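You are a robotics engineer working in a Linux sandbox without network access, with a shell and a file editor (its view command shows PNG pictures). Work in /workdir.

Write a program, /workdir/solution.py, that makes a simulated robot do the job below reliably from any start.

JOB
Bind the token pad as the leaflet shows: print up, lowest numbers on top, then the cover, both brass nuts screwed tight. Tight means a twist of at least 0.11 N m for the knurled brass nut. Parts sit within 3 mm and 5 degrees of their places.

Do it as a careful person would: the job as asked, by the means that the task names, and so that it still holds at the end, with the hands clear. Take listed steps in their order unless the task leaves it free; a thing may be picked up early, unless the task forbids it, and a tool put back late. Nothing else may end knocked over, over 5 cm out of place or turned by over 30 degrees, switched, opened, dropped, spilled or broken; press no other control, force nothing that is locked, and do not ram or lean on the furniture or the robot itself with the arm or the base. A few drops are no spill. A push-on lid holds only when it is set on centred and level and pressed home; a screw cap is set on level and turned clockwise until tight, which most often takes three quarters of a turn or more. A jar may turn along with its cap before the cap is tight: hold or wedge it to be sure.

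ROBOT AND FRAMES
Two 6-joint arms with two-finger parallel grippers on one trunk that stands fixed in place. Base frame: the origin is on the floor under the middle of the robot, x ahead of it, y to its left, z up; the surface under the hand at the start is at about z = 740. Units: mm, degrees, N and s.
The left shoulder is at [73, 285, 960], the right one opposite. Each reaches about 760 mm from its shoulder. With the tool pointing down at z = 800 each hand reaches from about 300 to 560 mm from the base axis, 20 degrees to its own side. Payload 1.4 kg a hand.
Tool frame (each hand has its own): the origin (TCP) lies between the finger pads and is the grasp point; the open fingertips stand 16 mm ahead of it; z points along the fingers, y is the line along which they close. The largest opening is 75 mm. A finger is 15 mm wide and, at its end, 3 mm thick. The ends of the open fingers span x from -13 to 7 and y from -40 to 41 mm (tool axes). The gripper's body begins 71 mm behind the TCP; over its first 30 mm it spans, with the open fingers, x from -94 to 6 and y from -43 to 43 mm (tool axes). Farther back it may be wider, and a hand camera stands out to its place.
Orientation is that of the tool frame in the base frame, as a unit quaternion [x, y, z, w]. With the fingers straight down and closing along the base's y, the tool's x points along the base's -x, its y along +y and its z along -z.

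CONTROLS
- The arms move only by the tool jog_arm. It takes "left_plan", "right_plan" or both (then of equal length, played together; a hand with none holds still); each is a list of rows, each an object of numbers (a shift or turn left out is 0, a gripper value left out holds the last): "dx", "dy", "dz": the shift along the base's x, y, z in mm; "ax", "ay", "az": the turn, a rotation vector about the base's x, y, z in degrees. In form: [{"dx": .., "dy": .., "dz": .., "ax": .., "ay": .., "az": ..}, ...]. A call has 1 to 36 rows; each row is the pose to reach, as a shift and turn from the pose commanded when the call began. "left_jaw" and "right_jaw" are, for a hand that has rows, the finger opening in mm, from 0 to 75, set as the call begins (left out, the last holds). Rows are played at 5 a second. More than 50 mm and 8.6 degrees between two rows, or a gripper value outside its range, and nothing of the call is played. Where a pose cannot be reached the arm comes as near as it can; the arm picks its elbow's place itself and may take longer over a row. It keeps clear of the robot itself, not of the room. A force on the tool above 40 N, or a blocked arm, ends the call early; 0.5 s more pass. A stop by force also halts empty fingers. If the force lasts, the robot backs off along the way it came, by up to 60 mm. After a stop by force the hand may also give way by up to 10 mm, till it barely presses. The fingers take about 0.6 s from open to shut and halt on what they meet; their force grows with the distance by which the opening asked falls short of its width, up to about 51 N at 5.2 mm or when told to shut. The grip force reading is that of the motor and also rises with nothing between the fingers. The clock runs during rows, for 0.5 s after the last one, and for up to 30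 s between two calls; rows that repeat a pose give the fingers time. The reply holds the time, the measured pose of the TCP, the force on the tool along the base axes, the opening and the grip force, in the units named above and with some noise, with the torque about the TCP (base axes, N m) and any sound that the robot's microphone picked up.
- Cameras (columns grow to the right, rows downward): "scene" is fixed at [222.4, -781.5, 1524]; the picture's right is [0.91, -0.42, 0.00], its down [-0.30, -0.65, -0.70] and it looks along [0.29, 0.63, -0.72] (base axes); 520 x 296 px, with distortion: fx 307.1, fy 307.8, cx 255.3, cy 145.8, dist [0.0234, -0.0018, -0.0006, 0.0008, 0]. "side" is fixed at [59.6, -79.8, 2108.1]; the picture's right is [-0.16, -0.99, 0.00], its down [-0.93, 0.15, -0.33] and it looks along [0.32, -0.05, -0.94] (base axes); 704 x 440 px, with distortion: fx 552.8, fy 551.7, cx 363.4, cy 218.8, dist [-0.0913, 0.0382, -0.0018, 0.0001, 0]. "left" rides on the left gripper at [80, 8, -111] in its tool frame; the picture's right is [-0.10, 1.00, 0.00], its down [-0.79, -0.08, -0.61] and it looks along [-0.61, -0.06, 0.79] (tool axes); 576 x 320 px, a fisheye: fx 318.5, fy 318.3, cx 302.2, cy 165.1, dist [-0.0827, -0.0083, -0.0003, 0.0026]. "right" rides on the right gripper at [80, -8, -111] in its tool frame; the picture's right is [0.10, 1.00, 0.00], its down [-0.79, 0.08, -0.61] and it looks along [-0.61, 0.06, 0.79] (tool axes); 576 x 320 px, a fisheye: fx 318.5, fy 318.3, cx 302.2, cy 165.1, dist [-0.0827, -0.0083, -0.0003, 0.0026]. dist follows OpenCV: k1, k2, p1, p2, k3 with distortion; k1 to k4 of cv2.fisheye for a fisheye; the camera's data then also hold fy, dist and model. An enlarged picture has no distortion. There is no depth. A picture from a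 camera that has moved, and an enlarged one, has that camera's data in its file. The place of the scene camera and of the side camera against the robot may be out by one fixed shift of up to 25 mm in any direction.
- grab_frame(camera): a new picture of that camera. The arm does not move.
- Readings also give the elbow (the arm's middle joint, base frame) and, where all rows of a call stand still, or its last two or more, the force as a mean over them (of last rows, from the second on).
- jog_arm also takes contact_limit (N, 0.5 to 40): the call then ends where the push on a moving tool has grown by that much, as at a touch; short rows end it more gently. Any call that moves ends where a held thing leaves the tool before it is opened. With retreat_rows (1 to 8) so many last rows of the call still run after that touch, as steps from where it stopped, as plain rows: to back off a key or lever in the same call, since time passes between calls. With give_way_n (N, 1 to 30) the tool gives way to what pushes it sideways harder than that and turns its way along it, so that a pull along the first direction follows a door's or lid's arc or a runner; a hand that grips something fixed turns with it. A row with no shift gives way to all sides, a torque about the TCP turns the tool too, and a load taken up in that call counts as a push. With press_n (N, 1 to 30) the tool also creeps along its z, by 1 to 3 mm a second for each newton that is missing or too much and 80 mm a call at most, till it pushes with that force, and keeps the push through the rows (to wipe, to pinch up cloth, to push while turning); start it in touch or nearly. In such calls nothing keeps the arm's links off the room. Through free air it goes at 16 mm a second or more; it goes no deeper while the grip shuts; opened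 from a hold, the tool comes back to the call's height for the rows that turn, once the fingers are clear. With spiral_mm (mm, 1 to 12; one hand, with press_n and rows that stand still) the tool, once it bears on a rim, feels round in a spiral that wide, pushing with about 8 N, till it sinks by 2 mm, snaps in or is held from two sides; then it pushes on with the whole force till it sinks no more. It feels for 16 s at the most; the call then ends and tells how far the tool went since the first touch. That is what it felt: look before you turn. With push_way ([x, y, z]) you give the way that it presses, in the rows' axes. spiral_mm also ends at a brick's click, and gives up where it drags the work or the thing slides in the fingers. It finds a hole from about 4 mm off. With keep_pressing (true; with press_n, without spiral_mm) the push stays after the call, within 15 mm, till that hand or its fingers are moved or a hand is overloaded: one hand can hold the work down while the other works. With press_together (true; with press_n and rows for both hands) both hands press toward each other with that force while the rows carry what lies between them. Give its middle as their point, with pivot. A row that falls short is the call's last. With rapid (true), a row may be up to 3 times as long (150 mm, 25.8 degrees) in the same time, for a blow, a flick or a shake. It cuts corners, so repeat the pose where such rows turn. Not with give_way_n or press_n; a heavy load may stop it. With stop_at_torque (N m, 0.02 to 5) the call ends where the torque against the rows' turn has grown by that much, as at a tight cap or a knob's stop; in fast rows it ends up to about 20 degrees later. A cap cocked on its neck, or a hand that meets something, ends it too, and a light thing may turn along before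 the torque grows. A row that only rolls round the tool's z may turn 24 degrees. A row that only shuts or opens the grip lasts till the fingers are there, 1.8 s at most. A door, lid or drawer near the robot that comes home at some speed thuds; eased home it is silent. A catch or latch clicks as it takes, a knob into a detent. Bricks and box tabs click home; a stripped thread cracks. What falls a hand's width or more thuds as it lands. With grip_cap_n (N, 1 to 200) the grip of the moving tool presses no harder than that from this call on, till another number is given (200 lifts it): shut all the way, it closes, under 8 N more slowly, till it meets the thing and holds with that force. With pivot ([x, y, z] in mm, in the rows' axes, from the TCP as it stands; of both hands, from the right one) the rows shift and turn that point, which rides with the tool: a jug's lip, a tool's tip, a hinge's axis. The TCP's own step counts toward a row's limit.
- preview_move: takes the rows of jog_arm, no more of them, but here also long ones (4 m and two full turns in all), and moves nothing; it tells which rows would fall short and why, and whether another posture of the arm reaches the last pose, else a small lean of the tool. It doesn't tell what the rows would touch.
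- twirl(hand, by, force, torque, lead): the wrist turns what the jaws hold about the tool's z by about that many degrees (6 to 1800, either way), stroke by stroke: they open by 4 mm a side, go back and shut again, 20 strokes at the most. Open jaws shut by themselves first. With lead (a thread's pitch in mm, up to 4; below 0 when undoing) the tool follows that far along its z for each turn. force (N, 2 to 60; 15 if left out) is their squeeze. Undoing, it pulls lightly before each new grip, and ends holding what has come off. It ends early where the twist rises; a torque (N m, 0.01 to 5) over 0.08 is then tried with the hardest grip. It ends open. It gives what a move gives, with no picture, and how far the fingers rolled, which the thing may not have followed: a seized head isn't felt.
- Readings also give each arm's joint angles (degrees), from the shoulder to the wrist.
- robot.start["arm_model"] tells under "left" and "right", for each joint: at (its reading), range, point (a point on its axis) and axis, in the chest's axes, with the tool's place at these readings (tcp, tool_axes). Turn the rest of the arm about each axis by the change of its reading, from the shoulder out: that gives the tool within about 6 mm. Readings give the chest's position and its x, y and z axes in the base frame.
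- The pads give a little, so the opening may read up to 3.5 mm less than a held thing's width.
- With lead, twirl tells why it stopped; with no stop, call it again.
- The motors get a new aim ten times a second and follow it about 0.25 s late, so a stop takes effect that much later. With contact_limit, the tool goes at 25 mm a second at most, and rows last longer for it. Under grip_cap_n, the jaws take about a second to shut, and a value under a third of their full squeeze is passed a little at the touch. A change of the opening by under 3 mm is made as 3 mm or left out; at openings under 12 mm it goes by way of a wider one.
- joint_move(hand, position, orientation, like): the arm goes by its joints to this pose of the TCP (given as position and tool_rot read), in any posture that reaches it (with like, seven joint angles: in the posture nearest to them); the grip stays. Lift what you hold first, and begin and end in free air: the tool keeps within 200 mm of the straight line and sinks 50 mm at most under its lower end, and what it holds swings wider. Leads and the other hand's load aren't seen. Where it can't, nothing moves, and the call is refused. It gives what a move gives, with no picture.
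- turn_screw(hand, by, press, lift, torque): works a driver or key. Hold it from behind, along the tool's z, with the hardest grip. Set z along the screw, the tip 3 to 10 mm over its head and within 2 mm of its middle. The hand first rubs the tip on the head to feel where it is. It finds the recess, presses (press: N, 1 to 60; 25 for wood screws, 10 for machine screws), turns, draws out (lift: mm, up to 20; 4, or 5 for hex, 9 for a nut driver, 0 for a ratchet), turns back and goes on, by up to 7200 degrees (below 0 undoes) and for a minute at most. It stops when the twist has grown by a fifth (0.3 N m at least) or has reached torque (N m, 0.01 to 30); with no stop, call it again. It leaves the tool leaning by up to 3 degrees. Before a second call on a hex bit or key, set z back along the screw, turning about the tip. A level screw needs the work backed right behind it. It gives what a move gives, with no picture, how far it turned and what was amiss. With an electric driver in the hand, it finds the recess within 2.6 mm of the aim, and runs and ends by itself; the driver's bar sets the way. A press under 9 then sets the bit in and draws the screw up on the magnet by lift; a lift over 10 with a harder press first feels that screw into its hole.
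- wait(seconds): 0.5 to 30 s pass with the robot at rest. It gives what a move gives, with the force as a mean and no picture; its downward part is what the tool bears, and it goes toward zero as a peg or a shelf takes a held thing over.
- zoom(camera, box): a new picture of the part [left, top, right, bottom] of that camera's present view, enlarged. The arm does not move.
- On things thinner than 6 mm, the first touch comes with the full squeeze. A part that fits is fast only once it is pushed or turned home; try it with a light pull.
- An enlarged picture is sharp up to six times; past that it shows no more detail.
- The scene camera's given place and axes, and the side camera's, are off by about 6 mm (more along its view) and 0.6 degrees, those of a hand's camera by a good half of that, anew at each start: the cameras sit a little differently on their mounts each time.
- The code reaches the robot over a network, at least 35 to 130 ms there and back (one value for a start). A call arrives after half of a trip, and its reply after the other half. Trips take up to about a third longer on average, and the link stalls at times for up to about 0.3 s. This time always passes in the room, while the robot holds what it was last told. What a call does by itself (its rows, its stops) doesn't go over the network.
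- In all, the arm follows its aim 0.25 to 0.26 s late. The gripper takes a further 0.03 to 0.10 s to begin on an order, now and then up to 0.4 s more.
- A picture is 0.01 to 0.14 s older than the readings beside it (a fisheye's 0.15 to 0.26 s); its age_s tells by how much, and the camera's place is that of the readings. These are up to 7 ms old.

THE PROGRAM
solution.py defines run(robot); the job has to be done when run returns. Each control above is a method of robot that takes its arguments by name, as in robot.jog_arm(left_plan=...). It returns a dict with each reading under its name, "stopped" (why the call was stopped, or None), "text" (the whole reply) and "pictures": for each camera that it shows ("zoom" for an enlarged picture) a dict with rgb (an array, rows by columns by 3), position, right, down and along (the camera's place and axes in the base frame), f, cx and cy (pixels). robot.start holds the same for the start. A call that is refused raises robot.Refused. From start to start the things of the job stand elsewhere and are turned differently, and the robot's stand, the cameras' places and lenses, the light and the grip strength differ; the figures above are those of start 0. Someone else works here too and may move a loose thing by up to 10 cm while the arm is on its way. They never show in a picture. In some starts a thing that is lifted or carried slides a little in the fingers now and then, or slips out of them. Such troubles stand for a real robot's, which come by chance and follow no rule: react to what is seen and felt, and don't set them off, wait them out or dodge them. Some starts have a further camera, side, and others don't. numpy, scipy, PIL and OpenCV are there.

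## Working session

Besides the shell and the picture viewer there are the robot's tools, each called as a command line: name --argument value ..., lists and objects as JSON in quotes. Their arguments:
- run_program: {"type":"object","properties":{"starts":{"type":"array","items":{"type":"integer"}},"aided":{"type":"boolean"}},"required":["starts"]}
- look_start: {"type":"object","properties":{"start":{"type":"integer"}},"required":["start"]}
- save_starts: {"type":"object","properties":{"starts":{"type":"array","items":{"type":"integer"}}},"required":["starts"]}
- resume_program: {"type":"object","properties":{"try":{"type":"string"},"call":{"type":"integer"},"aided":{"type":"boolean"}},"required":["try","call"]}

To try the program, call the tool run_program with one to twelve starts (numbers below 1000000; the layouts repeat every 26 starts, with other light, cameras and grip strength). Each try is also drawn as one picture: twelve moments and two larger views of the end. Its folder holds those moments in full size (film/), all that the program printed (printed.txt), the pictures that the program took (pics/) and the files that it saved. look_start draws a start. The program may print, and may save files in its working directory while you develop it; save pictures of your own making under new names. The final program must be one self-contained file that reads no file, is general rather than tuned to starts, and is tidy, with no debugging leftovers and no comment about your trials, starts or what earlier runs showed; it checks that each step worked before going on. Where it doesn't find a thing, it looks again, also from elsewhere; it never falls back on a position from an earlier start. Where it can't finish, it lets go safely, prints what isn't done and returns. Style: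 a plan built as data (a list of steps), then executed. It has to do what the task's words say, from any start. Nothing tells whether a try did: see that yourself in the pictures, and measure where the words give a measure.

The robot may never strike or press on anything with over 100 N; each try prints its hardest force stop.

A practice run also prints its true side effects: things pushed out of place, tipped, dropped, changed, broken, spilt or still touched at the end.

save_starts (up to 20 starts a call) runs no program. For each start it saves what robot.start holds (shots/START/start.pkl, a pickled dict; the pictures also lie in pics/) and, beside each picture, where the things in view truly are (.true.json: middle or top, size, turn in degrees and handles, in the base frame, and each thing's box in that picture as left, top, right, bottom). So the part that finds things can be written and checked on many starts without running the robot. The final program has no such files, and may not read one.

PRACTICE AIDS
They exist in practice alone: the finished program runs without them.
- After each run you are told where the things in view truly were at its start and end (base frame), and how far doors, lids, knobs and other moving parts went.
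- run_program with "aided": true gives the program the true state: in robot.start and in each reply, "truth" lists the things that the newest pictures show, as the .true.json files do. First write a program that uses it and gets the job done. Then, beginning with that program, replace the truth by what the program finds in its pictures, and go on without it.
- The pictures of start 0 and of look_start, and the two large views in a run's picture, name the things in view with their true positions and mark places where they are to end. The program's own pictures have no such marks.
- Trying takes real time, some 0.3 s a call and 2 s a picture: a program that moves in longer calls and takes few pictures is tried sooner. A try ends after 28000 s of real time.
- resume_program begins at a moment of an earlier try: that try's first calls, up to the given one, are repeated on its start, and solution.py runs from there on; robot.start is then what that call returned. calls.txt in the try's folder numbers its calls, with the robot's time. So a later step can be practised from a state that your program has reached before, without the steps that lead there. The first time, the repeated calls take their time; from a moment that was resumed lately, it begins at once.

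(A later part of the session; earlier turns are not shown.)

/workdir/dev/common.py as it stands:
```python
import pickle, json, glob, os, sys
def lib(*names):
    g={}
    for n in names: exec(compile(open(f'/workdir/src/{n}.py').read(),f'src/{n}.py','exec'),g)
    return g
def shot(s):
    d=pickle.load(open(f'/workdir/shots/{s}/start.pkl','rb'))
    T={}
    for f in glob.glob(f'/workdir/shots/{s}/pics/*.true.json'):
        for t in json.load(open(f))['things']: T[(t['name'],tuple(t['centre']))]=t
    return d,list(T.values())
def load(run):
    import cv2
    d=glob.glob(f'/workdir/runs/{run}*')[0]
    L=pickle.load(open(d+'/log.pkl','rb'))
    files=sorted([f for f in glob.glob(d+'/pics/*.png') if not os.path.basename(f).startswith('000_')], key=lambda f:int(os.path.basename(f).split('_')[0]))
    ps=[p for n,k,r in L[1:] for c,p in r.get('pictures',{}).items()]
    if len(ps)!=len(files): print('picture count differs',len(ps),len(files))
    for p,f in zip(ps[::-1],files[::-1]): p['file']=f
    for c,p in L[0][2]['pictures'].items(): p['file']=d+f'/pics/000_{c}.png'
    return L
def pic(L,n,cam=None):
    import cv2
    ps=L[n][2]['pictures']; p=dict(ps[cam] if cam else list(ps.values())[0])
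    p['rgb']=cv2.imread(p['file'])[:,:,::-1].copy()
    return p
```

```bash
cd /workdir && awk '/Trouble/||($1>=342 && $1<=520)' runs/047_start38/dbg.txt | grep -v -E "round|settle| cal |inhand" | sed 's/  */ /g' | cut -c1-150 | head -75
```

```text
Trouble: the yellow isn't where it was
342 fit left cover True [1. 1. 0.64 0.73 0.88 0.94] [456.19 153.27 820. ] -59.74 tilt 0.5 []
345 fit left cover True [1. 1. 0.61 0.73 0.88 0.88] [374.62 -88.84 838.52] 27.3 tilt 0.44 []
347 posts 103.98348426272652 [ 0.13 -0.81 -0.03]
351 close [-0.33 -0.18 -0. ] [ 0.86 -31.96 6.22] [ 0.13 0.32 -0.94]
355 fit left cover True [1. 0.96 0.66 0.7 0.62 0.94] [333.13 -10.92 802.24] 27.1 tilt 0.26 []
358 fit left cover True [1. 1. 0.68 0.73 0.44 0.38] [333.81 -10.78 792.01] 27.22 tilt 0.48 []
358 RESULT cover PASS [6.36 5.78] [0.5 0.2 0.7]
359 lowered [-0.58 0.86 2.54 -0.02 -0.17 0. ] [0.1 0.4 2.8]
360 sink 3.0 [-0.1 -0.1 -0.2] [-1.9 0.3 3.3]
361 sink 2.8 [-0.1 -0.2 -0.1] [-2. 1.5 3.9]
366 fit left cover True [1. 1. 1. 1. 0.56 0.56] [332.99 -9.65 789.04] 27.25 tilt 3.31 [0.92 1. ]
366 seat cover [3.15 3.04] 3.243745892639923 True
370 rub [-0.65 -0.5 -0.47 0.14 0.14 -0.17] [0.1 0.3 3.6]
371 rubbed [ 1.03 -1.58 -0.39 0.13 -0.22 0.05] [ 2.8 -2. 4.6]
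379 fit right cover True [1. 1. 1. 0.95 0.5 0.56] [332.67 -12.28 789.37] 27.24 tilt 3.62 [0.92 1. ]
379 seat cover [4.13 3.34] 3.621857187444734 True
384 rub [ 0.57 -0.3 -1.12 -0.19 -0.32 -0.05] [ 0.3 -1.1 2.8]
385 rubbed [ 0.89 -0.69 -1.12 0.06 -0.36 -0.27] [ 1.6 -1.3 3.7]
392 fit right cover True [1. 1. 1. 0.95 0.5 0.62] [332.56 -12.71 789.64] 27.32 tilt 3.59 [0.93 1. ]
392 seat cover [4.41 3.58] 3.587971820377019 True
Trouble: the cover doesn't lie flat on the pad
395 fit right cover True [1. 1. 1. 0.98 0.5 0.56] [332.67 -12.97 789.44] 27.32 tilt 3.6 [0.93 1. ]
395 seat cover [4.23 3.37] 3.598886097800249 True
400 rub [ 0.1 -0.9 -1.41 -0.11 -0.18 -0.13] [-0.4 1.1 3.6]
401 rubbed [ 1.73 -3.96 -1.19 -0.65 -0.34 -0.24] [ 2.6 -2.4 4.3]
408 fit right cover True [1. 1. 1. 1. 0.5 0.5] [332.72 -13.08 789.48] 27.34 tilt 3.55 [0.93 1. ]
408 seat cover [4.2 3.44] 3.551359282861786 True
413 rub [ 0.47 -1.57 -1.06 -0.3 -0.35 -0.37] [-0.4 1.5 3.8]
414 rubbed [ 1.79 -3.93 -1.41 -0.54 -0.3 -0.4 ] [ 3. -1.9 3.4]
421 fit right cover True [1. 1. 1. 0.98 0.5 0.56] [332.74 -13.47 789.36] 27.33 tilt 3.57 [0.93 1. ]
421 seat cover [4.11 3.31] 3.573257761444753 True
421 move cover True left 3 grip [ 0. 0. 12.5] 360 0 to [333.81 -10.78 786.7 ] 27
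425 fit left cover True [1. 1. 1. 1. 0.62 0.44] [332.37 -12.63 788.14] 27.17 tilt 3.43 [0.9 1. ]
428 fit left cover True [1. 0.92 1. 1. 0.69 0.5 ] [332.28 -13.14 788. ] 27.1 tilt 3.32 [0.91 1. ]
430 at grasp [-0.29 -0.06 -0.13 0.07 0.03 -0.1 ] [0.3 0.2 1.3]
431 shut [-0.17 0.67 -2.62 0.06 0.03 -0.24] 53.6 19.6
436 fit left cover True [1. 0.92 0.61 0.7 0.69 1. ] [330.99 -10.61 826.54] 27.27 tilt 3.79 []
439 fit left cover True [1. 1. 0.59 0.7 1. 1. ] [374.79 -90.03 838.4 ] 26.99 tilt 0.24 []
441 posts 103.49443142222202 [-0.81 -1.21 -0.81]
444 close [-0.12 -0.31 -0. ] [ 0.42 -30.95 5.45] [ 0.16 0.33 -0.93]
456 fit left cover True [1. 0.96 0.64 0.7 0.69 0.94] [332.74 -13.34 804.92] 26.7 tilt 0.27 []
459 fit left cover True [1. 0.5 0.64 0.7 0.69 1. ] [334.01 -14.16 801.69] 25.25 tilt 9.69 []
459 RESULT cover FAIL [-7.72 -7.08] [-0.4 2.6 17.3]
465 fit left cover True [0.88 1. 0.61 0.68 0.69 0.94] [383.67 -82.63 844.81] 27.07 tilt 1.01 []
467 posts 103.36850463194156 [-0.97 2.55 -0.98]
470 close [ 0.13 -0.06 -0. ] [ 10.09 -19.65 -0.56] [ 0.17 0.2 -0.96]
482 fit left cover True [1. 0.46 0.61 0.68 0.81 1. ] [333.01 -11.27 805.85] 26.75 tilt 0.85 []
494 fit left cover True [1. 0.88 0.61 0.66 0.75 0.94] [331.57 -10.15 805.58] 27.23 tilt 1.19 []
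502 fit left cover True [0.54 0.46 0.36 0.7 0.94 0.88] [332.39 -9.12 808.32] 26.57 tilt 20.3 []
505 fit left cover True [0.54 0.83 0.43 0.68 1. 0.88] [334.43 -17.9 808.13] 25.78 tilt 2.56 []
505 RESULT cover FAIL [-10.76 -9.98] [-2.2 1.7 8.8]
505 lowered [ 0.08 -0.28 -8.95 -2.46 -0.71 0.01] [-2.2 1.7 8.8]
516 fit right cover False [0.83 0. 0.16 0. 0. 0. ] [ 816.32 -118.09 760.31] 0.78 tilt 1.44 [0.78 0. ]
517 fit right cover False [0.17 0. 0. 0.05 0. 0. ] [ 793.77 -124.46 758.68] 96.03 tilt 1.99 [0.75 0. ]
520 fit right cover True [1. 0.62 0.43 0.91 0.94 1. ] [365.3 -82.09 742.28] 29.91 tilt 0.32 [0.65 1. ]
520 seat cover [-44.58 -44.13] 0.31552321896442054 False
Trouble: the cover doesn't lie flat on the pad
Trouble: the posts can't be made out
Trouble: the posts can't be made out
Trouble: the fingers don't get down beside the cover
Trouble: the fingers don't get down beside the cover
Trouble: the fingers don't get down beside the cover
Trouble: the fingers don't get down beside the cover
```

```bash
cd /workdir && awk '/Trouble/||($1>=640)' runs/047_start38/dbg.txt | grep -v -E "round|settle| cal |inhand" | sed 's/  */ /g' | cut -c1-150 | sed -n '5,32p'; cd dev; cat v2.py; python3 v2.py 047_start38 2 1 1 358 366 428 436 459 465
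```

```text
Trouble: the posts can't be made out
642 fit left cover True [1. 1. 0.68 0.7 1. 0.75] [ 280.24 -150.19 818.18] 20.0 tilt 0.22 []
644 lowered [-0.87 0.04 0.01 0.26 -0.12 -0.11] [-0.1 0.9 0.7]
649 fit left cover True [1. 1. 1. 1. 1. 1.] [ 280.3 -150.13 742.53] 19.89 tilt 0.33 [0.95 1. ]
654 fit right cover True [1. 1. 1. 0.98 0.88 1. ] [ 280.14 -150.14 742.77] 19.91 tilt 0.36 [0.96 1. ]
654 seat cover [-44.2 -43.84] 0.36228126910569475 False
654 move cover True left 5 grip [ 0. 0. 12.5] 180 0 to [336.6 -25.16 786.7 ] 31
659 fit left cover True [1. 1. 1. 1. 1. 0.88] [ 279.86 -149.98 742.31] 19.89 tilt 0.34 [0.95 1. ]
660 SHORT ["left hand out of reach, approached as far as the arm can: row 3 (row 3: the arm would meet the robot's body; short by 14.0 mm and 0.0 degr
662 fit left cover True [1. 1. 1. 1. 1. 0.94] [ 279.64 -150.36 742.1 ] 19.93 tilt 0.24 [0.95 1. ]
663 SHORT ["left hand out of reach, approached as far as the arm can: row 1 (row 1: the arm would meet the robot's body; short by 4.0 mm and 0.0 degre
663 at grasp [-0.01 -0.49 45.59 -0.24 0.18 -0.51] [ 0.9 -1.5 0. ]
Trouble: the fingers don't get down beside the cover
672 fit right cover True [1. 1. 1. 1. 0.88 1. ] [ 280.13 -150.12 742.96] 19.9 tilt 0.33 [0.96 1. ]
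672 seat cover [-43.96 -43.7 ] 0.32516731660215914 False
672 move cover True left 5 grip [ 0. 0. 12.5] 180 0 to [336.6 -25.16 786.7 ] 31
677 fit left cover True [1. 1. 1. 1. 1. 0.81] [ 279.76 -150.27 742.09] 19.92 tilt 0.28 [0.94 1. ]
678 SHORT ["left hand out of reach, approached as far as the arm can: row 3 (row 3: the arm would meet the robot's body; short by 14.0 mm and 0.0 degr
680 fit left cover True [1. 1. 1. 1. 1. 0.88] [ 279.99 -149.96 741.97] 19.91 tilt 0.34 [0.95 1. ]
681 SHORT ["left hand out of reach, approached as far as the arm can: row 1 (row 1: the arm would meet the robot's body; short by 4.0 mm and 0.0 degre
681 at grasp [-0.87 -1.42 48.52 -0.37 0.13 -0.38] [-0.9 2.2 0.4]
Trouble: the fingers don't get down beside the cover
691 fit right cover True [1. 1. 1. 0.98 0.94 1. ] [ 279.98 -150.23 742.88] 19.91 tilt 0.32 [0.96 1. ]
691 seat cover [-44.03 -43.77] 0.3208786972056699 False
691 move cover True left 5 grip [ 0. 0. 12.5] 180 0 to [336.6 -25.16 786.7 ] 31
696 fit left cover True [1. 1. 1. 1. 1. 0.81] [ 279.97 -150.35 742.18] 19.91 tilt 0.34 [0.94 1. ]
697 SHORT ["left hand out of reach, approached as far as the arm can: row 3 (row 3: the arm would meet the robot's body; short by 15.0 mm and 0.0 degr
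699 fit left cover True [1. 1. 1. 1. 1. 0.81] [ 280.16 -150.29 742.24] 19.94 tilt 0.37 [0.95 1. ]
from common import *; from draw import *
import cv2, numpy as np
G=lib('a_geom','b_cam','c_vision'); globals().update(G)
def getview(L,n):
    r=L[n][2]; v=View(pic(L,n)); d=r['view']; v.pose=d['pose']; v.tool=d['tool']; v.width=d['width']; v.hand=d['hand']
    return read_colours(v,d['cast'],[apply(d['tool'],h) for h in d.get('hulls',gripper_hulls(d['width']))])
if __name__=='__main__':
    run,cols,sc,g=sys.argv[1],int(sys.argv[2]),float(sys.argv[3]),float(sys.argv[4])
    L=load(run); ims=[]
    ns=[n for n,(a,k,r) in enumerate(L) if n and r.get('view')]
    sel=[]
    for a in sys.argv[5:]:
        if a=='wide': sel+=[n for n in ns if L[n][1]['box'][2]-L[n][1]['box'][0]>440]
        elif '-' in a: lo,hi=map(int,a.split('-')); sel+=[n for n in ns if lo<=n<=hi]
        else: sel.append(int(a))
    for n in sel or ns:
        v=getview(L,n); im=(255*(v.rgb[:,:,::-1]/255.)**(1/g)).astype(np.uint8).copy()
        for name,F in L[n][2].get('fits',[]): draw_fit(G,v,name,v.pose@F,im)
        for P in L[n][2].get('marks',[]):
            for p in P: cv2.circle(im,(int(p[0]*16),int(p[1]*16)),12,(255,0,255),-1,cv2.LINE_AA,4)
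        cv2.putText(im,str(n),(4,26),0,1.0,(0,255,255),2); ims.append(im)
    tile(ims,cols,'/workdir/dev/t.png',sc)
```

View /workdir/dev/t.png

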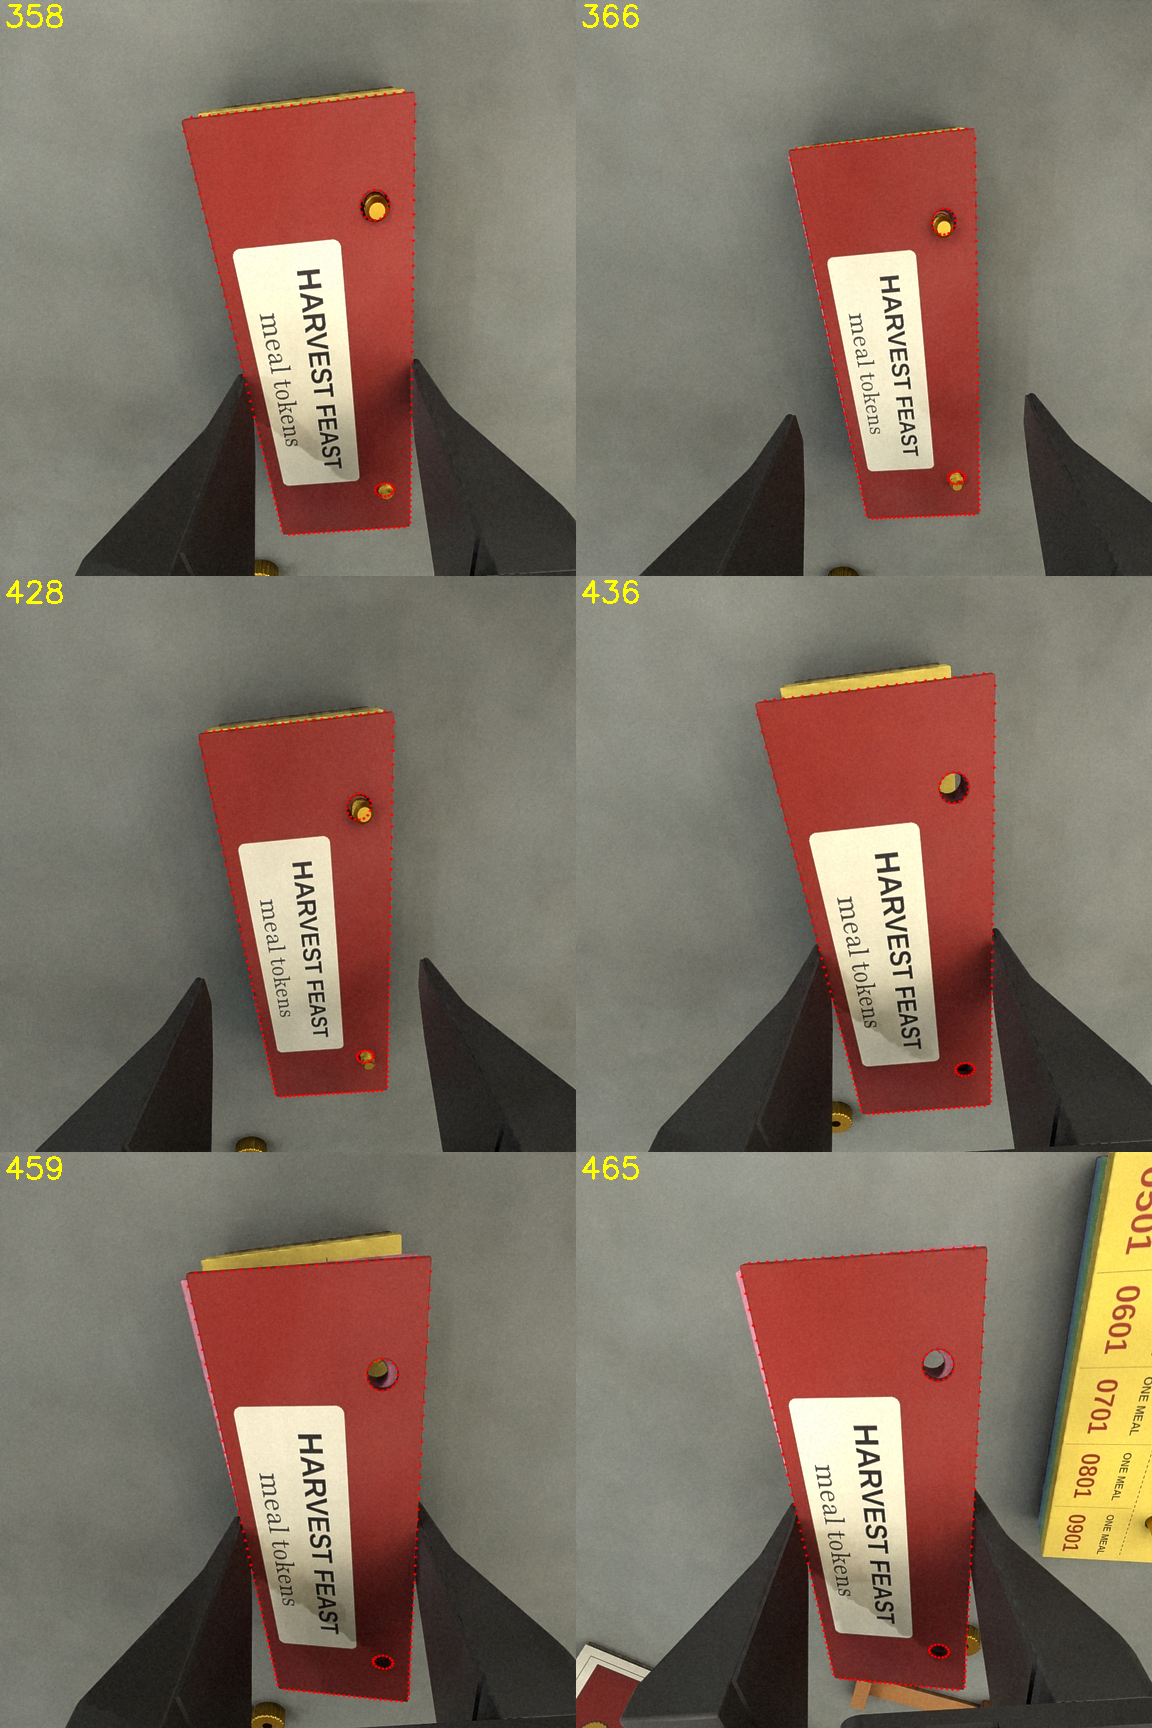

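```bash
cd /workdir && wc -l src/*.py && cat src/h_stack.py
```

```text
  174 src/a_geom.py
   44 src/b_cam.py
  382 src/c_vision.py
  367 src/d_robot.py
  180 src/e_bench.py
  167 src/f_plan.py
  208 src/g_work.py
  151 src/h_stack.py
  198 src/i_nuts.py
   44 src/j_main.py
 1915 total


# ------------------------------------------------------ building the stack

def bring_pad_near(bench):
    """Drags the pad to a better place if the hands can't work on it where it is."""
    for _ in range(4):
        if np.isfinite(site_costs(bench, bench.pad()[None])[0]):
            return
        top = bench.stack[-1]
        slide(bench, top, bench.locate(top, bench.pad()), lambda ends: 3 * site_costs(bench, ends))
    raise Trouble("the pad lies out of the hands' reach")


def place_board(bench):
    """Leaves the back board where it lies, unless the hands would work there at the limit of their reach."""
    for _ in range(3):
        frame = bench.locate("board", bench.slabs.get("board"))
        cost = site_costs(bench, frame[None])[0]
        debug('site', cost)
        if cost < 30:
            return
        spots, costs = free_spots(bench, "board", frame)
        costs += 3 * site_costs(bench, spots) + 0.1 * distance(spots, frame)
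        move = best_move(bench, "board", frame, spots, costs, False)
        if move is None or site_costs(bench, move.ends[:1])[0] > cost - 15:
            break
        take(bench, "board", frame, move)
        lay_down(bench, move.arm, move.ends)
    bring_pad_near(bench)


def hovering(arm, pad):
    """The tool's pose that has the held slab a little above the posts of a pad."""
    return levelled(pad, TABLE + POST_TOP + THICKNESS[arm.part] + 18) @ inverse(arm.held)


def close_in(arm, posts):
    """Both posts show only from far aside, and the arm's readings are exact only over short ways. So this
    sights the nearer post again from close by; gives the corrected frame, or None if the post isn't there."""
    tool = hovering(arm, posts)
    head = min(apply(posts, HOLES), key=lambda head: np.linalg.norm(head - apply(tool, arm.lens.pose[:3, 3])))
    arm.travel(vantage(arm, tool, head[None]))
    seen = sight_head(arm, head)
    debug('close', None if seen is None else seen - head, (arm.tool() - tool)[:3, 3], unit(head - arm.eye()))
    return shifted(posts, seen - head) if seen is not None and np.linalg.norm(seen - head) < 8 else None


def aim_at_posts(bench, arm):
    """Looks past the held slab for the posts; gives the frame between their heads."""
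    top = bench.stack[-1]
    for _ in range(4):
        bench.go(arm, vantage(arm, hovering(arm, bench.pad()), bench.heads()))
        if inspect(arm) is None:
            raise Trouble(f"the {arm.part} can't be made out in the hand")
        posts = sight_posts(arm, bench.heads())
        posts = None if posts is None else close_in(arm, posts)
        if posts is not None:
            bench.slabs[top] = levelled(posts, bench.level(top))
            return posts
        if bench.measure(arm, top, bench.pad()) is None:
            bench.locate(top, bench.pad())
    raise Trouble("the posts can't be made out")


def descent(name, way):
    """The frames that a slab goes through against that of the posts' heads, and how deep its holes must get.
    A hole's lower edge catches where a post's thread ends, if it rubs there. So a wad leans, and pushes
    the posts along the way it leans: then they only touch the holes' upper edges."""
    def at(depth, leaning, pushed):
        middle = HOLES.mean(0)
        place = pose(middle + [2.5 * way * pushed, -2.5 * pushed, -depth], from_rotvec([5 * leaning, 3 * way * leaning, 0]))
        return place @ pose(THICKNESS[name] * UP - middle)

    if name == "cover":
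        return [at(depth, 0, 0) for depth in (*np.arange(-4.5, 6), 6, 6)], 3.0
    frames = [at(depth, 1, np.clip((depth - 4) / 8, 0, 1)) for depth in range(-7, 14)]
    return frames + [at(14, 0.6, 1), at(15, 0.3, 1), at(16, 0, 1), at(16, 0, 1)], 11.0


def back_out(arm, depths):
    """Takes the slab off the posts with its deeper end first, lest it jam there and lift the pad."""
    high, low = apply(arm.tool() @ arm.held, HOLES)[np.argsort(depths)]
    angle = 1.4 * np.degrees(np.ptp(depths) / np.linalg.norm(low - high))
    arm.straight(pose(high, turn(np.cross(low - high, UP), angle)) @ pose(-high) @ arm.tool(), 1.5)
    arm.straight(shifted(arm.tool(), 25 * UP), 3)


def thread(bench, arm):
    """Brings the held slab's holes over the posts and down on them."""
    name = arm.part
    for number, skew in enumerate((0, 0, 0.7, -0.7)):
        posts = aim_at_posts(bench, arm) @ flat_pose(0, 0, 0, skew)
        frames, needed = descent(name, (-1) ** (number + len(bench.stack)))
        for _ in range(3):
            if overhang(arm) + THICKNESS[name] < min(2.5, THICKNESS[name] / 3):
                raise Trouble(f"the {name} has slid to the fingers' ends")
            arm.settle(posts @ frames[0] @ inverse(arm.held), apply(arm.held, HOLES), 0.5)
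            slid = inspect(arm)
            if slid is not None and slid < 1.2:
                break
        arm.play([posts @ frame @ inverse(arm.held) for frame in frames[1:]])
        seen = inspect(arm) is not None
        depths = posts[2, 3] - apply(arm.tool() @ arm.held, HOLES - THICKNESS[name] * UP)[:, 2]
        debug('RESULT', name, 'PASS' if depths.min() > needed else 'FAIL', depths, arm.reading('wrist_force'))
        if seen and depths.min() > min(needed, posts[2, 3] - bench.pad()[2, 3] - overhang(arm) - 2):
            return
        back_out(arm, depths)
    raise Trouble(f"the {name} doesn't go onto the posts")


def is_seated(bench, name, frame):
    gaps = apply(frame, HOLES)[:, 2] - bench.pad(THICKNESS[name])[2, 3]
    debug('seat', name, gaps, tilt_of(frame), bench.on_posts(frame))
    return bench.on_posts(frame) and gaps.max() < 2.2 and tilt_of(frame) < 1.6


def rub_down(bench, name, frame):
    """Rubs a slab that hangs on the posts to and fro with the fingertips, so that it drops; gives its frame."""
    spot, heads = apply(frame, (0, 9, 0)), bench.heads()
    tools = np.array([pointing(spot + 16 * UP, yaw_of(frame) + yaw) for yaw in range(0, 360, 30)])
    tools = tools[[outside(gripper_hulls(0), apply(inverse(tool), heads)).min() > 4 for tool in tools]]
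    costs = efforts(bench.arms, tools, np.eye(4)[None], 40)[..., 0]
    if not np.isfinite(costs).any():
        return frame
    hand, way = np.unravel_index(costs.argmin(), costs.shape)
    swings = 17 * np.sin(np.radians(np.arange(20, 721, 20)))
    rub(bench, bench.arms[hand], tools[way], 6, swings[:, None] * levelled(frame, 0)[:3, 1])
    return bench.locate(name, frame)


def rubbed_flat(bench, name, frame):
    for _ in range(2):
        if bench.on_posts(frame) and not is_seated(bench, name, frame):
            frame = rub_down(bench, name, frame)
    return frame


def stack(bench, name):
    """Puts a slab over the posts, flat on what is there already."""
    bring_pad_near(bench)
    frame = rubbed_flat(bench, name, bench.locate(name, bench.slabs.get(name)))
    if not is_seated(bench, name, frame):
        arm = fetch(bench, name, frame, bench.pad(THICKNESS[name])[None], np.zeros(1))
        thread(bench, arm)
        seat = levelled(arm.tool() @ arm.held, bench.pad(THICKNESS[name])[2, 3])
        bench.slabs[bench.stack[-1]] = shifted(seat, -THICKNESS[name] * UP)
        if not is_seated(bench, name, rubbed_flat(bench, name, set_down(bench, arm, seat))):
            raise Trouble(f"the {name} doesn't lie flat on the pad")
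    del bench.slabs[bench.stack[-1]]
    bench.stack.append(name)
```

```bash
cd /workdir && cat src/g_work.py
```

```text
# ---------------------------------------------------------- handling parts

GRIP, HARD_GRIP = 20.0, 200.0
VANTAGES = np.array(sorted(itertools.product(range(-120, 121, 10), range(-120, 121, 10), (0, 20, 40)), key=np.linalg.norm))


def sight_nut(arm, guess, normal=UP):
    return fit_nut(arm.look(apply(guess, nut_points(14)), at_load=True), guess, normal)


def inspect(arm):
    """Measures how the part sits in the hand; gives how far it is from where it was taken to sit."""
    before = arm.held
    guess = arm.tool() @ before
    if arm.part == "nut":
        frame = sight_nut(arm, guess, unit(np.cross(UP, arm.tool()[:3, 1])))
    else:
        view = arm.look(apply(guess, slab_corners(12)), at_load=True)
        fit = fit_slab(view, arm.part, arm.tool() @ before, (30, 30, 20, 12, 12, 20), 48)
        fit = fit_slab(view, arm.part, fit.frame, (10, 10, 10, 5, 5, 5), 8)
        debug_fit(arm, view, arm.part, fit)
        frame = fit.frame if fit.good else None
    if frame is None:
        return None
    arm.carry(arm.part, inverse(arm.tool()) @ frame)
    debug('inhand', difference(inverse(before) @ arm.held, np.eye(4)))
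    return np.linalg.norm(arm.load - apply(before, body_of(arm.part)), axis=1).max()


def take(bench, name, frame, move):
    """Picks the part up, if it still lies where the move expects it."""
    arm, planned = move.arm, frame
    bench.go(arm, arm.raised(frame @ move.grip))
    for gap in (18, 0):
        frame = bench.measure(arm, name, frame)
        if frame is None or distance(frame, planned) > 14 or abs(wrap(yaw_of(frame) - yaw_of(planned))) > 7:
            raise Trouble(f"the {name} isn't where it was")
        if gap:
            arm.straight(frame @ pose(gap * UP) @ move.grip)
    target = frame @ move.grip
    miss = difference(arm.tool(), frame @ pose(18 * UP) @ move.grip)
    if np.linalg.norm(miss[:2]) > (1.2 if name == "nut" else 2.0) or np.linalg.norm(miss[3:]) > 1.2:
        arm.settle(frame @ pose(12 * UP) @ move.grip, [[0, 0, 16]], 1.0 if name == "nut" else 1.6)
    arm.straight(target, 4)
    debug('at grasp', difference(arm.tool(), target), arm.reading('wrist_force'))
    for _ in range(3):
        if arm.tool()[2, 3] > target[2, 3] + 1.5:
            arm.straight(shifted(arm.tool(), -2.2 * UP))
    if arm.tool()[2, 3] > target[2, 3] + 3:
        raise Trouble(f"the fingers don't get down beside the {name}")
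    arm.jaws(0, grip_cap_n=HARD_GRIP if name == "nut" else GRIP)
    debug('shut', difference(arm.tool(), target), arm.reading('width'), arm.reading('grip_force'))
    if name == "nut":
        seen = sight_nut(arm, frame)
        held = inverse(arm.tool()) @ (frame if seen is None else seen)
    else:
        held = inverse(arm.tool()) @ frame @ pose(rot=turn(UP, wrap(2 * yaw_of(move.grip)) / 2 * 0.7))
    arm.carry(name, held)
    bench.forget(name, frame)
    arm.straight(shifted(arm.tool(), 20 * UP), 5)
    arm.rise()
    inspect(arm)


def overhang(arm):
    """How far the fingertips reach below the held part."""
    tips = apply(inverse(arm.held), [(x, y * arm.reading("width") / 2, 16) for x in (-8, 7) for y in (-1, 1)])
    return -tips[:, 2].min() - height_of(arm.part)


def set_down(bench, arm, end):
    """Lowers the part to that frame and lets it go; gives the frame at which it is then found."""
    name = arm.part
    target = shifted(end @ inverse(arm.held), max(overhang(arm), 0) * UP)
    if arm.tool()[2, 3] > target[2, 3] + 50:
        arm.straight(shifted(target, 14 * UP), 10)
    if arm.tool()[2, 3] > target[2, 3] + 1:
        arm.straight(target, 3)
    debug('lowered', difference(arm.tool(), target), arm.reading('wrist_force'))
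    sink(arm, arm.tool()[2, 3] - target[2, 3] + 0.5, 3)
    arm.carry(None)
    arm.jaws(OPEN)
    arm.straight(shifted(arm.tool(), 20 * UP), 7)
    arm.rise()
    bench.note(name, end)
    frame = bench.measure(arm, name, end)
    return bench.locate(name, end) if frame is None else frame


def lay_down(bench, arm, spots):
    """Sets the part down on the first of these spots that the hand gets at; gives its frame."""
    grip, obstacles = inverse(arm.held), bench.obstacles(arm.part, arm.tool() @ arm.held)
    spots = spots[np.minimum(arm.margin(spots @ grip), arm.margin(arm.raised(spots @ grip))) > 1]
    if not len(spots):
        raise Trouble(f"there is no room to lay the {arm.part} down")
    spot = next((spot for spot in spots[:200] if clearance(spot @ grip, obstacles) > 5), spots[0])
    bench.go(arm, arm.raised(spot @ grip))
    inspect(arm)
    return set_down(bench, arm, spot)


def rub(bench, arm, tool, depth, shifts):
    """Presses the shut fingertips on what lies under that pose, and moves them through these shifts."""
    bench.go(arm, arm.raised(tool))
    arm.jaws(0, grip_cap_n=GRIP)
    arm.straight(shifted(tool, 6 * UP), 5)
    arm.straight(shifted(tool, -depth * UP), 2)
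    debug('rub', difference(arm.tool(), tool), arm.reading('wrist_force'))
    arm.play([shifted(arm.tool(), shift) for shift in shifts])
    debug('rubbed', difference(arm.tool(), tool), arm.reading('wrist_force'))
    arm.straight(shifted(arm.tool(), (depth + 20) * UP), 6)
    let_go(bench)


def slide(bench, name, frame, costs_at):
    """Drags a part over the table to where that function's costs are low; gives its frame."""
    move = best_slide(bench, name, frame, costs_at)
    if move is None:
        raise Trouble(f"no hand gets at the {name} where it lies")
    end = levelled(move.ends[0], move.ends[0, 2, 3])
    way = (end - frame)[:3, 3]
    rub(bench, move.arm, frame @ move.grip, 12, np.linspace(0, way + 14 * unit(way * [1, 1, 0]), 20))
    bench.forget(name, frame)
    bench.note(name, end)
    return bench.locate(name, end)


def fetch(bench, name, frame, goals, goal_costs):
    """Gets the part into a hand that can take it to one of the goals; gives that arm."""
    for _ in range(5):
        move, last = next_move(bench, name, frame, goals, goal_costs)
        if move is None:
            frame = slide(bench, name, frame, lambda ends: grasp_costs(bench, name, ends))
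            continue
        take(bench, name, frame, move)
        if last:
            return move.arm
        frame = lay_down(bench, move.arm, move.ends)
    raise Trouble(f"the {name} doesn't come to lie handily")


def vantage(arm, tool, heads):
    """The pose nearest to that one from which the camera sees these post heads past the load."""
    tools = shifted(np.tile(tool, (len(VANTAGES), 1, 1)), VANTAGES)
    local = (heads - tools[:, None, :3, 3]) @ tool[:3, :3]
    eye = arm.lens.pose[:3, 3]
    sights = eye + np.linspace(0.2, 1, 40)[:, None, None, None] * (local - eye)
    free = outside([*gripper_hulls(float(arm.reading("width"))), arm.load], sights).min((0, 2)) > 7
    shown = arm.lens.shows(arm.lens.project(local), 12).all(1)
    fine = np.flatnonzero(free & shown & (arm.margin(tools) > 5))
    if not len(fine):
        raise Trouble("the posts can't be seen past the hand")
    return tools[fine[0]]


def sight_head(arm, head):
    view = arm.look(apply(pose(head), revolved([(13, -6), (13, 10)])))
    frame = fit_round(view, pose(head), POST_PROFILE, (10, 10, 0.01, 0.01, 0.01, 0.01), shafted=True)
    return None if frame is None else frame[:3, 3]


def sight_posts(arm, heads):
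    """A level frame midway between the posts' heads, set like the pad's; None if they aren't about there."""
    seen = [sight_head(arm, head) for head in heads]
    if any(point is None for point in seen):
        return None
    eye, span = arm.eye(), seen[1] - seen[0]
    middle = eye + (np.mean(seen, 0) - eye) * np.linalg.norm(HOLES[1] - HOLES[0]) / np.linalg.norm(span)
    debug('posts', np.linalg.norm(span), middle - heads.mean(0))
    if abs(middle[2] - heads[0, 2]) > 3.5:
        return None
    return flat_pose(*middle, np.degrees(np.arctan2(span[1], span[0]))) @ pose(-HOLES.mean(0))


def sink(arm, depth, slack):
    """Goes straight down by that much, unless the hand falls behind by more than the slack."""
    goal, behind = arm.tool()[2, 3] - depth, 0.0
    while arm.tool()[2, 3] > goal + 0.7 and behind < slack:
        before = arm.tool()
        step = np.clip(before[2, 3] - goal, 2.5, 6)
        arm.straight(shifted(before, -step * UP), 1.3)
        gained = before[2, 3] - arm.tool()[2, 3]
        behind += max(step - gained, -1)
        debug('sink', round(step, 1), difference(arm.tool(), before)[:3], arm.reading('wrist_force'))
        if gained < step / 2 and arm.reading("wrist_force")[2] > 4.5:
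            break


def let_go(bench):
    """Empties both hands, laying down what they still hold, and lifts them clear."""
    for arm in bench.arms:
        name = arm.part
        if name:
            frame = levelled(arm.tool() @ arm.held, TABLE + height_of(name))
            if arm.has_hold():
                arm.rise()
                spots, costs = free_spots(bench, name, frame)
                costs = costs + efforts([arm], spots, inverse(arm.held)[None]).ravel() + 0.1 * distance(spots, frame)
                lay_down(bench, arm, spots[np.argsort(costs)])
            else:
                bench.note(name, frame)
        arm.carry(None)
        arm.push(0)
        if arm.reading("width") < OPEN - 4:
            arm.jaws(OPEN)
        arm.rise()
```

```bash
cd /workdir && cat src/e_bench.py src/j_main.py
```

```text
# ----------------------------------------------------------- the workplace

WADS = ("blue", "green", "yellow", "pink")
REST = np.array([112.0, 40.0, 14.0])
LOOKOUTS = ((0, 250, 985, 2), (55, 260, 985, 3), (45, 340, 1000, 22), (15, 340, 1000, 22), (-20, 330, 1000, 22))


def top_points(length, width):
    return table_grid((0, 0), (1, 1), 1 / 12, 0)[:, ::3].reshape(-1, 3) * [length / 2, width / 2, 1]


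class Bench:
    """Both arms, and what is known of the things on the table."""

    def __init__(self, robot):
        self.link, self.calibration = Link(robot), Calibration()
        self.arms = [Arm(self.link, hand, self.calibration) for hand in HANDS]
        self.slabs, self.nuts, self.rests, self.bumps = {}, [], [], []
        self.stack, self.turns = ["board"], [0.0, 0.0]

    def level(self, name):
        """The height at which a part's top is expected."""
        if name == "nut":
            return TABLE + NUT_HEIGHT
        if name in self.stack:
            return TABLE + sum(THICKNESS[below] for below in self.stack[:self.stack.index(name) + 1])
        raised = name == "cover" and (name not in self.slabs or self.slabs[name][2, 3] > TABLE + 10)
        return TABLE + THICKNESS[name] + raised * REST[2]

    def pad(self, above=0.0):
        """The frame of the pad's top, or one that much higher."""
        return levelled(self.slabs[self.stack[-1]], self.level(self.stack[-1]) + above)

    def heads(self, pad=None):
        """Where the posts end."""
        return apply(levelled(self.pad() if pad is None else pad, TABLE + POST_TOP), HOLES)

    def on_posts(self, frame):
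        """Whether a slab at this frame has the posts in its holes."""
        if self.stack[-1] not in self.slabs:
            return False
        return np.linalg.norm((apply(frame, HOLES) - self.heads())[:, :2], axis=1).max() < 12

    def note(self, name, frame):
        if name == "nut":
            self.nuts = [other for other in self.nuts if distance(other, frame) > 21] + [frame]
            return
        self.slabs[name] = frame
        if name in self.stack or self.on_posts(frame):
            return
        gap = frame[2, 3] - TABLE - THICKNESS[name]
        if name == "cover" and abs(gap - REST[2]) < 5:
            self.rests = [other for other in self.rests if distance(other, frame) > 21] + [frame]
        if gap > 8 or tilt_of(frame) > 3.5:
            self.bumps.append(frame)    # something lies under the slab there

    def forget(self, name, frame):
        self.slabs.pop(name, None)
        self.nuts = [other for other in self.nuts if name != "nut" or distance(other, frame) > 21]

    def obstacles(self, name, frame):
        """Points on all that stands on the table, but for the part that lies at this frame."""
        points = [apply(other, top_points(LENGTH, WIDTH)) for kind, other in self.slabs.items() if kind != name]
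        points += [apply(other, nut_points()) for other in self.nuts if name != "nut" or distance(other, frame) > 21]
        points += [apply(rest, top_points(*REST[:2])) - THICKNESS["cover"] * UP for rest in self.rests
                   if name != "cover" or distance(rest, frame) > 21]
        if name not in self.stack and self.stack[-1] in self.slabs:
            points += [self.heads() - drop * UP for drop in np.arange(0, POST_TOP, 5)]
        return np.vstack([np.zeros((0, 3)), *points])

    def park(self, arm):
        parked = arm.radial(*LOOKOUTS[-1])
        if distance(arm.tool(), parked) > 30:
            arm.travel(parked)

    def go(self, arm, target):
        """Travels there, with the other arm out of the way."""
        self.park(next(other for other in self.arms if other is not arm))
        arm.travel(target)

    # ---- looking

    def measure(self, arm, name, guess):
        """A close look at a part that lies about there; its frame, or None."""
        frame = self.measure_nut(arm, guess) if name == "nut" else self.measure_slab(arm, name, guess)
        if frame is not None:
            self.forget(name, guess)
            self.note(name, frame)
        return frame

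    def measure_nut(self, arm, guess):
        on_pad = guess[2, 3] > self.level("nut") + 25
        level = self.pad(NUT_HEIGHT)[2, 3] if on_pad else self.level("nut")
        for _ in range(2):
            guess = levelled(guess, level)
            frame = fit_nut(arm.look(apply(guess, nut_points(10 if on_pad else 22))), guess)
            if frame is None or distance(frame, guess) < 12:
                break
            guess = frame
        return None if frame is None else levelled(frame, level)

    def measure_slab(self, arm, name, guess):
        for _ in range(2):
            view = arm.look(apply(guess, slab_corners(22, (0, 30 if name == "board" else 0))))
            places = search_slab(view, name, guess[2, 3], guess[:2, 3], (170, 170))
            if not places:
                return None
            nearest = min((place for place, _ in places), key=lambda place: distance(place, guess))
            guess = guess if tilt_of(guess) > 4 and distance(nearest, guess) < 20 else nearest
            fit = fit_slab(view, name, guess, (60, 60, 30, 6, 6, 20), 48)
            frame, clarity = facing(view, name, fit.frame)
            if name in self.stack[1:]:
                frame, clarity = (frame if frame[:3, 0] @ self.pad()[:3, 0] > 0 else frame @ HALF_TURN), 1.0
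            fit = fit_slab(view, name, frame, (60, 60, 30, 6, 6, 20), 8)
            debug_fit(arm, view, name, fit, places[0][1], clarity)
            if fit.good and clarity > 0.25:
                in_camera = inverse(view.pose) @ fit.frame
                if name not in self.stack and self.on_posts(fit.frame):
                    self.calibration.observe(arm, view, name, fit, self.pad(THICKNESS[name])[2, 3])
                elif name != "cover" or name in self.stack:
                    self.calibration.observe(arm, view, name, fit, self.level(name))
                return arm.place(view).pose @ in_camera
            if view.shows(view.project(apply(guess, slab_corners()))).all():
                break
        return None

    def scan(self, arm, names):
        """Looks for these parts in a wide picture from where the arm is; gives the frames found, by name."""
        view, found = arm.look(), {}
        for name in names:
            if name == "nut":
                guesses = search_nuts(arm.place(view))
            else:
                guesses = [place for place, share in search_slab(arm.place(view), name, self.level(name)) if share > 0.5]
            looks = (self.measure(arm, name, guess) for guess in guesses
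                     if distance(guess, view.pose) < 620 and guess[0, 3] < 790)
            frames = list(itertools.islice((frame for frame in looks if frame is not None), 3 if name == "nut" else 1))
            if name == "nut":
                self.nuts = frames + [nut for nut in self.nuts if all(distance(nut, frame) > 40 for frame in frames)]
            if frames:
                found[name] = frames[0]
        return found

    def survey(self):
        for arm in self.arms:
            self.park(arm)
        for arm in self.arms:
            arm.calibrate_camera()
            for lookout in LOOKOUTS:
                self.go(arm, arm.radial(*lookout))
                self.scan(arm, [*WADS, "board", "cover", "nut"])

    def overlooks(self, point):
        """Arms and poses from which that point shows well, best first."""
        for arm in sorted(self.arms, key=lambda arm: np.linalg.norm((point - arm.kinematics.base)[:2])):
            radius = np.linalg.norm((point - arm.kinematics.base)[:2])
            for swing, height in ((0, 900), (16, 960), (-16, 930)):
                tool = arm.radial(swing - arm.side * arm.azimuth(point), np.clip(radius - 70, 230, 470), height,
                                  np.clip((radius - 500) / 8, 0, 25))
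                if radius < 800 and arm.margin(tool) > 0:
                    yield arm, tool

    def locate(self, name, hint):
        """A part's present frame: where it was seen last, or else wherever it is."""
        for arm, tool in itertools.islice(self.overlooks(hint[:3, 3]), 3) if hint is not None else ():
            self.go(arm, tool)
            frame = self.measure(arm, name, hint)
            frame = self.scan(arm, [name]).get(name) if frame is None else frame
            if frame is not None:
                return frame
        if hint is not None and name not in self.stack:
            self.forget(name, hint)
        for arm, lookout in itertools.product(self.arms, LOOKOUTS):
            self.go(arm, arm.radial(*lookout))
            frame = self.scan(arm, [name]).get(name)
            if frame is not None:
                return frame
        raise Trouble(f"the {name} is nowhere to be seen")


# ---------------------------------------------------------------- the plan

def withdraw(bench):
    let_go(bench)
    for arm in bench.arms:
        bench.park(arm)


Step = collections.namedtuple("Step", "title action arguments")
PLAN = [
    Step("find the parts", Bench.survey, ()),
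    Step("lay the back board within easy reach", place_board, ()),
    *[Step(f"put the {name} wad on the posts", stack, (name,)) for name in WADS],
    Step("put the cover on", stack, ("cover",)),
    Step("screw the first nut tight", screw, (0,)),
    Step("screw the second nut tight", screw, (1,)),
    Step("take the hands away", withdraw, ()),
]


def carry_out(bench, step, tries=8):
    """Does a step; after a trouble it empties the hands and starts the step anew."""
    for number in range(tries):
        try:
            if number:
                let_go(bench)
            step.action(bench, *step.arguments)
            checkpoint(bench, step.title.split()[2] + str(PLAN.index(step)))
            return True
        except Trouble as trouble:
            print(f"Trouble: {trouble}")
    return False


def run(robot):
    bench = Bench(robot)
    for number, step in enumerate(PLAN):
        if not carry_out(bench, step):
            carry_out(bench, PLAN[-1], 2)
            print("Not done: " + "; ".join(step.title for step in PLAN[number:-1] or PLAN[-1:]))
            return
    print("Done: the pad is bound")
```

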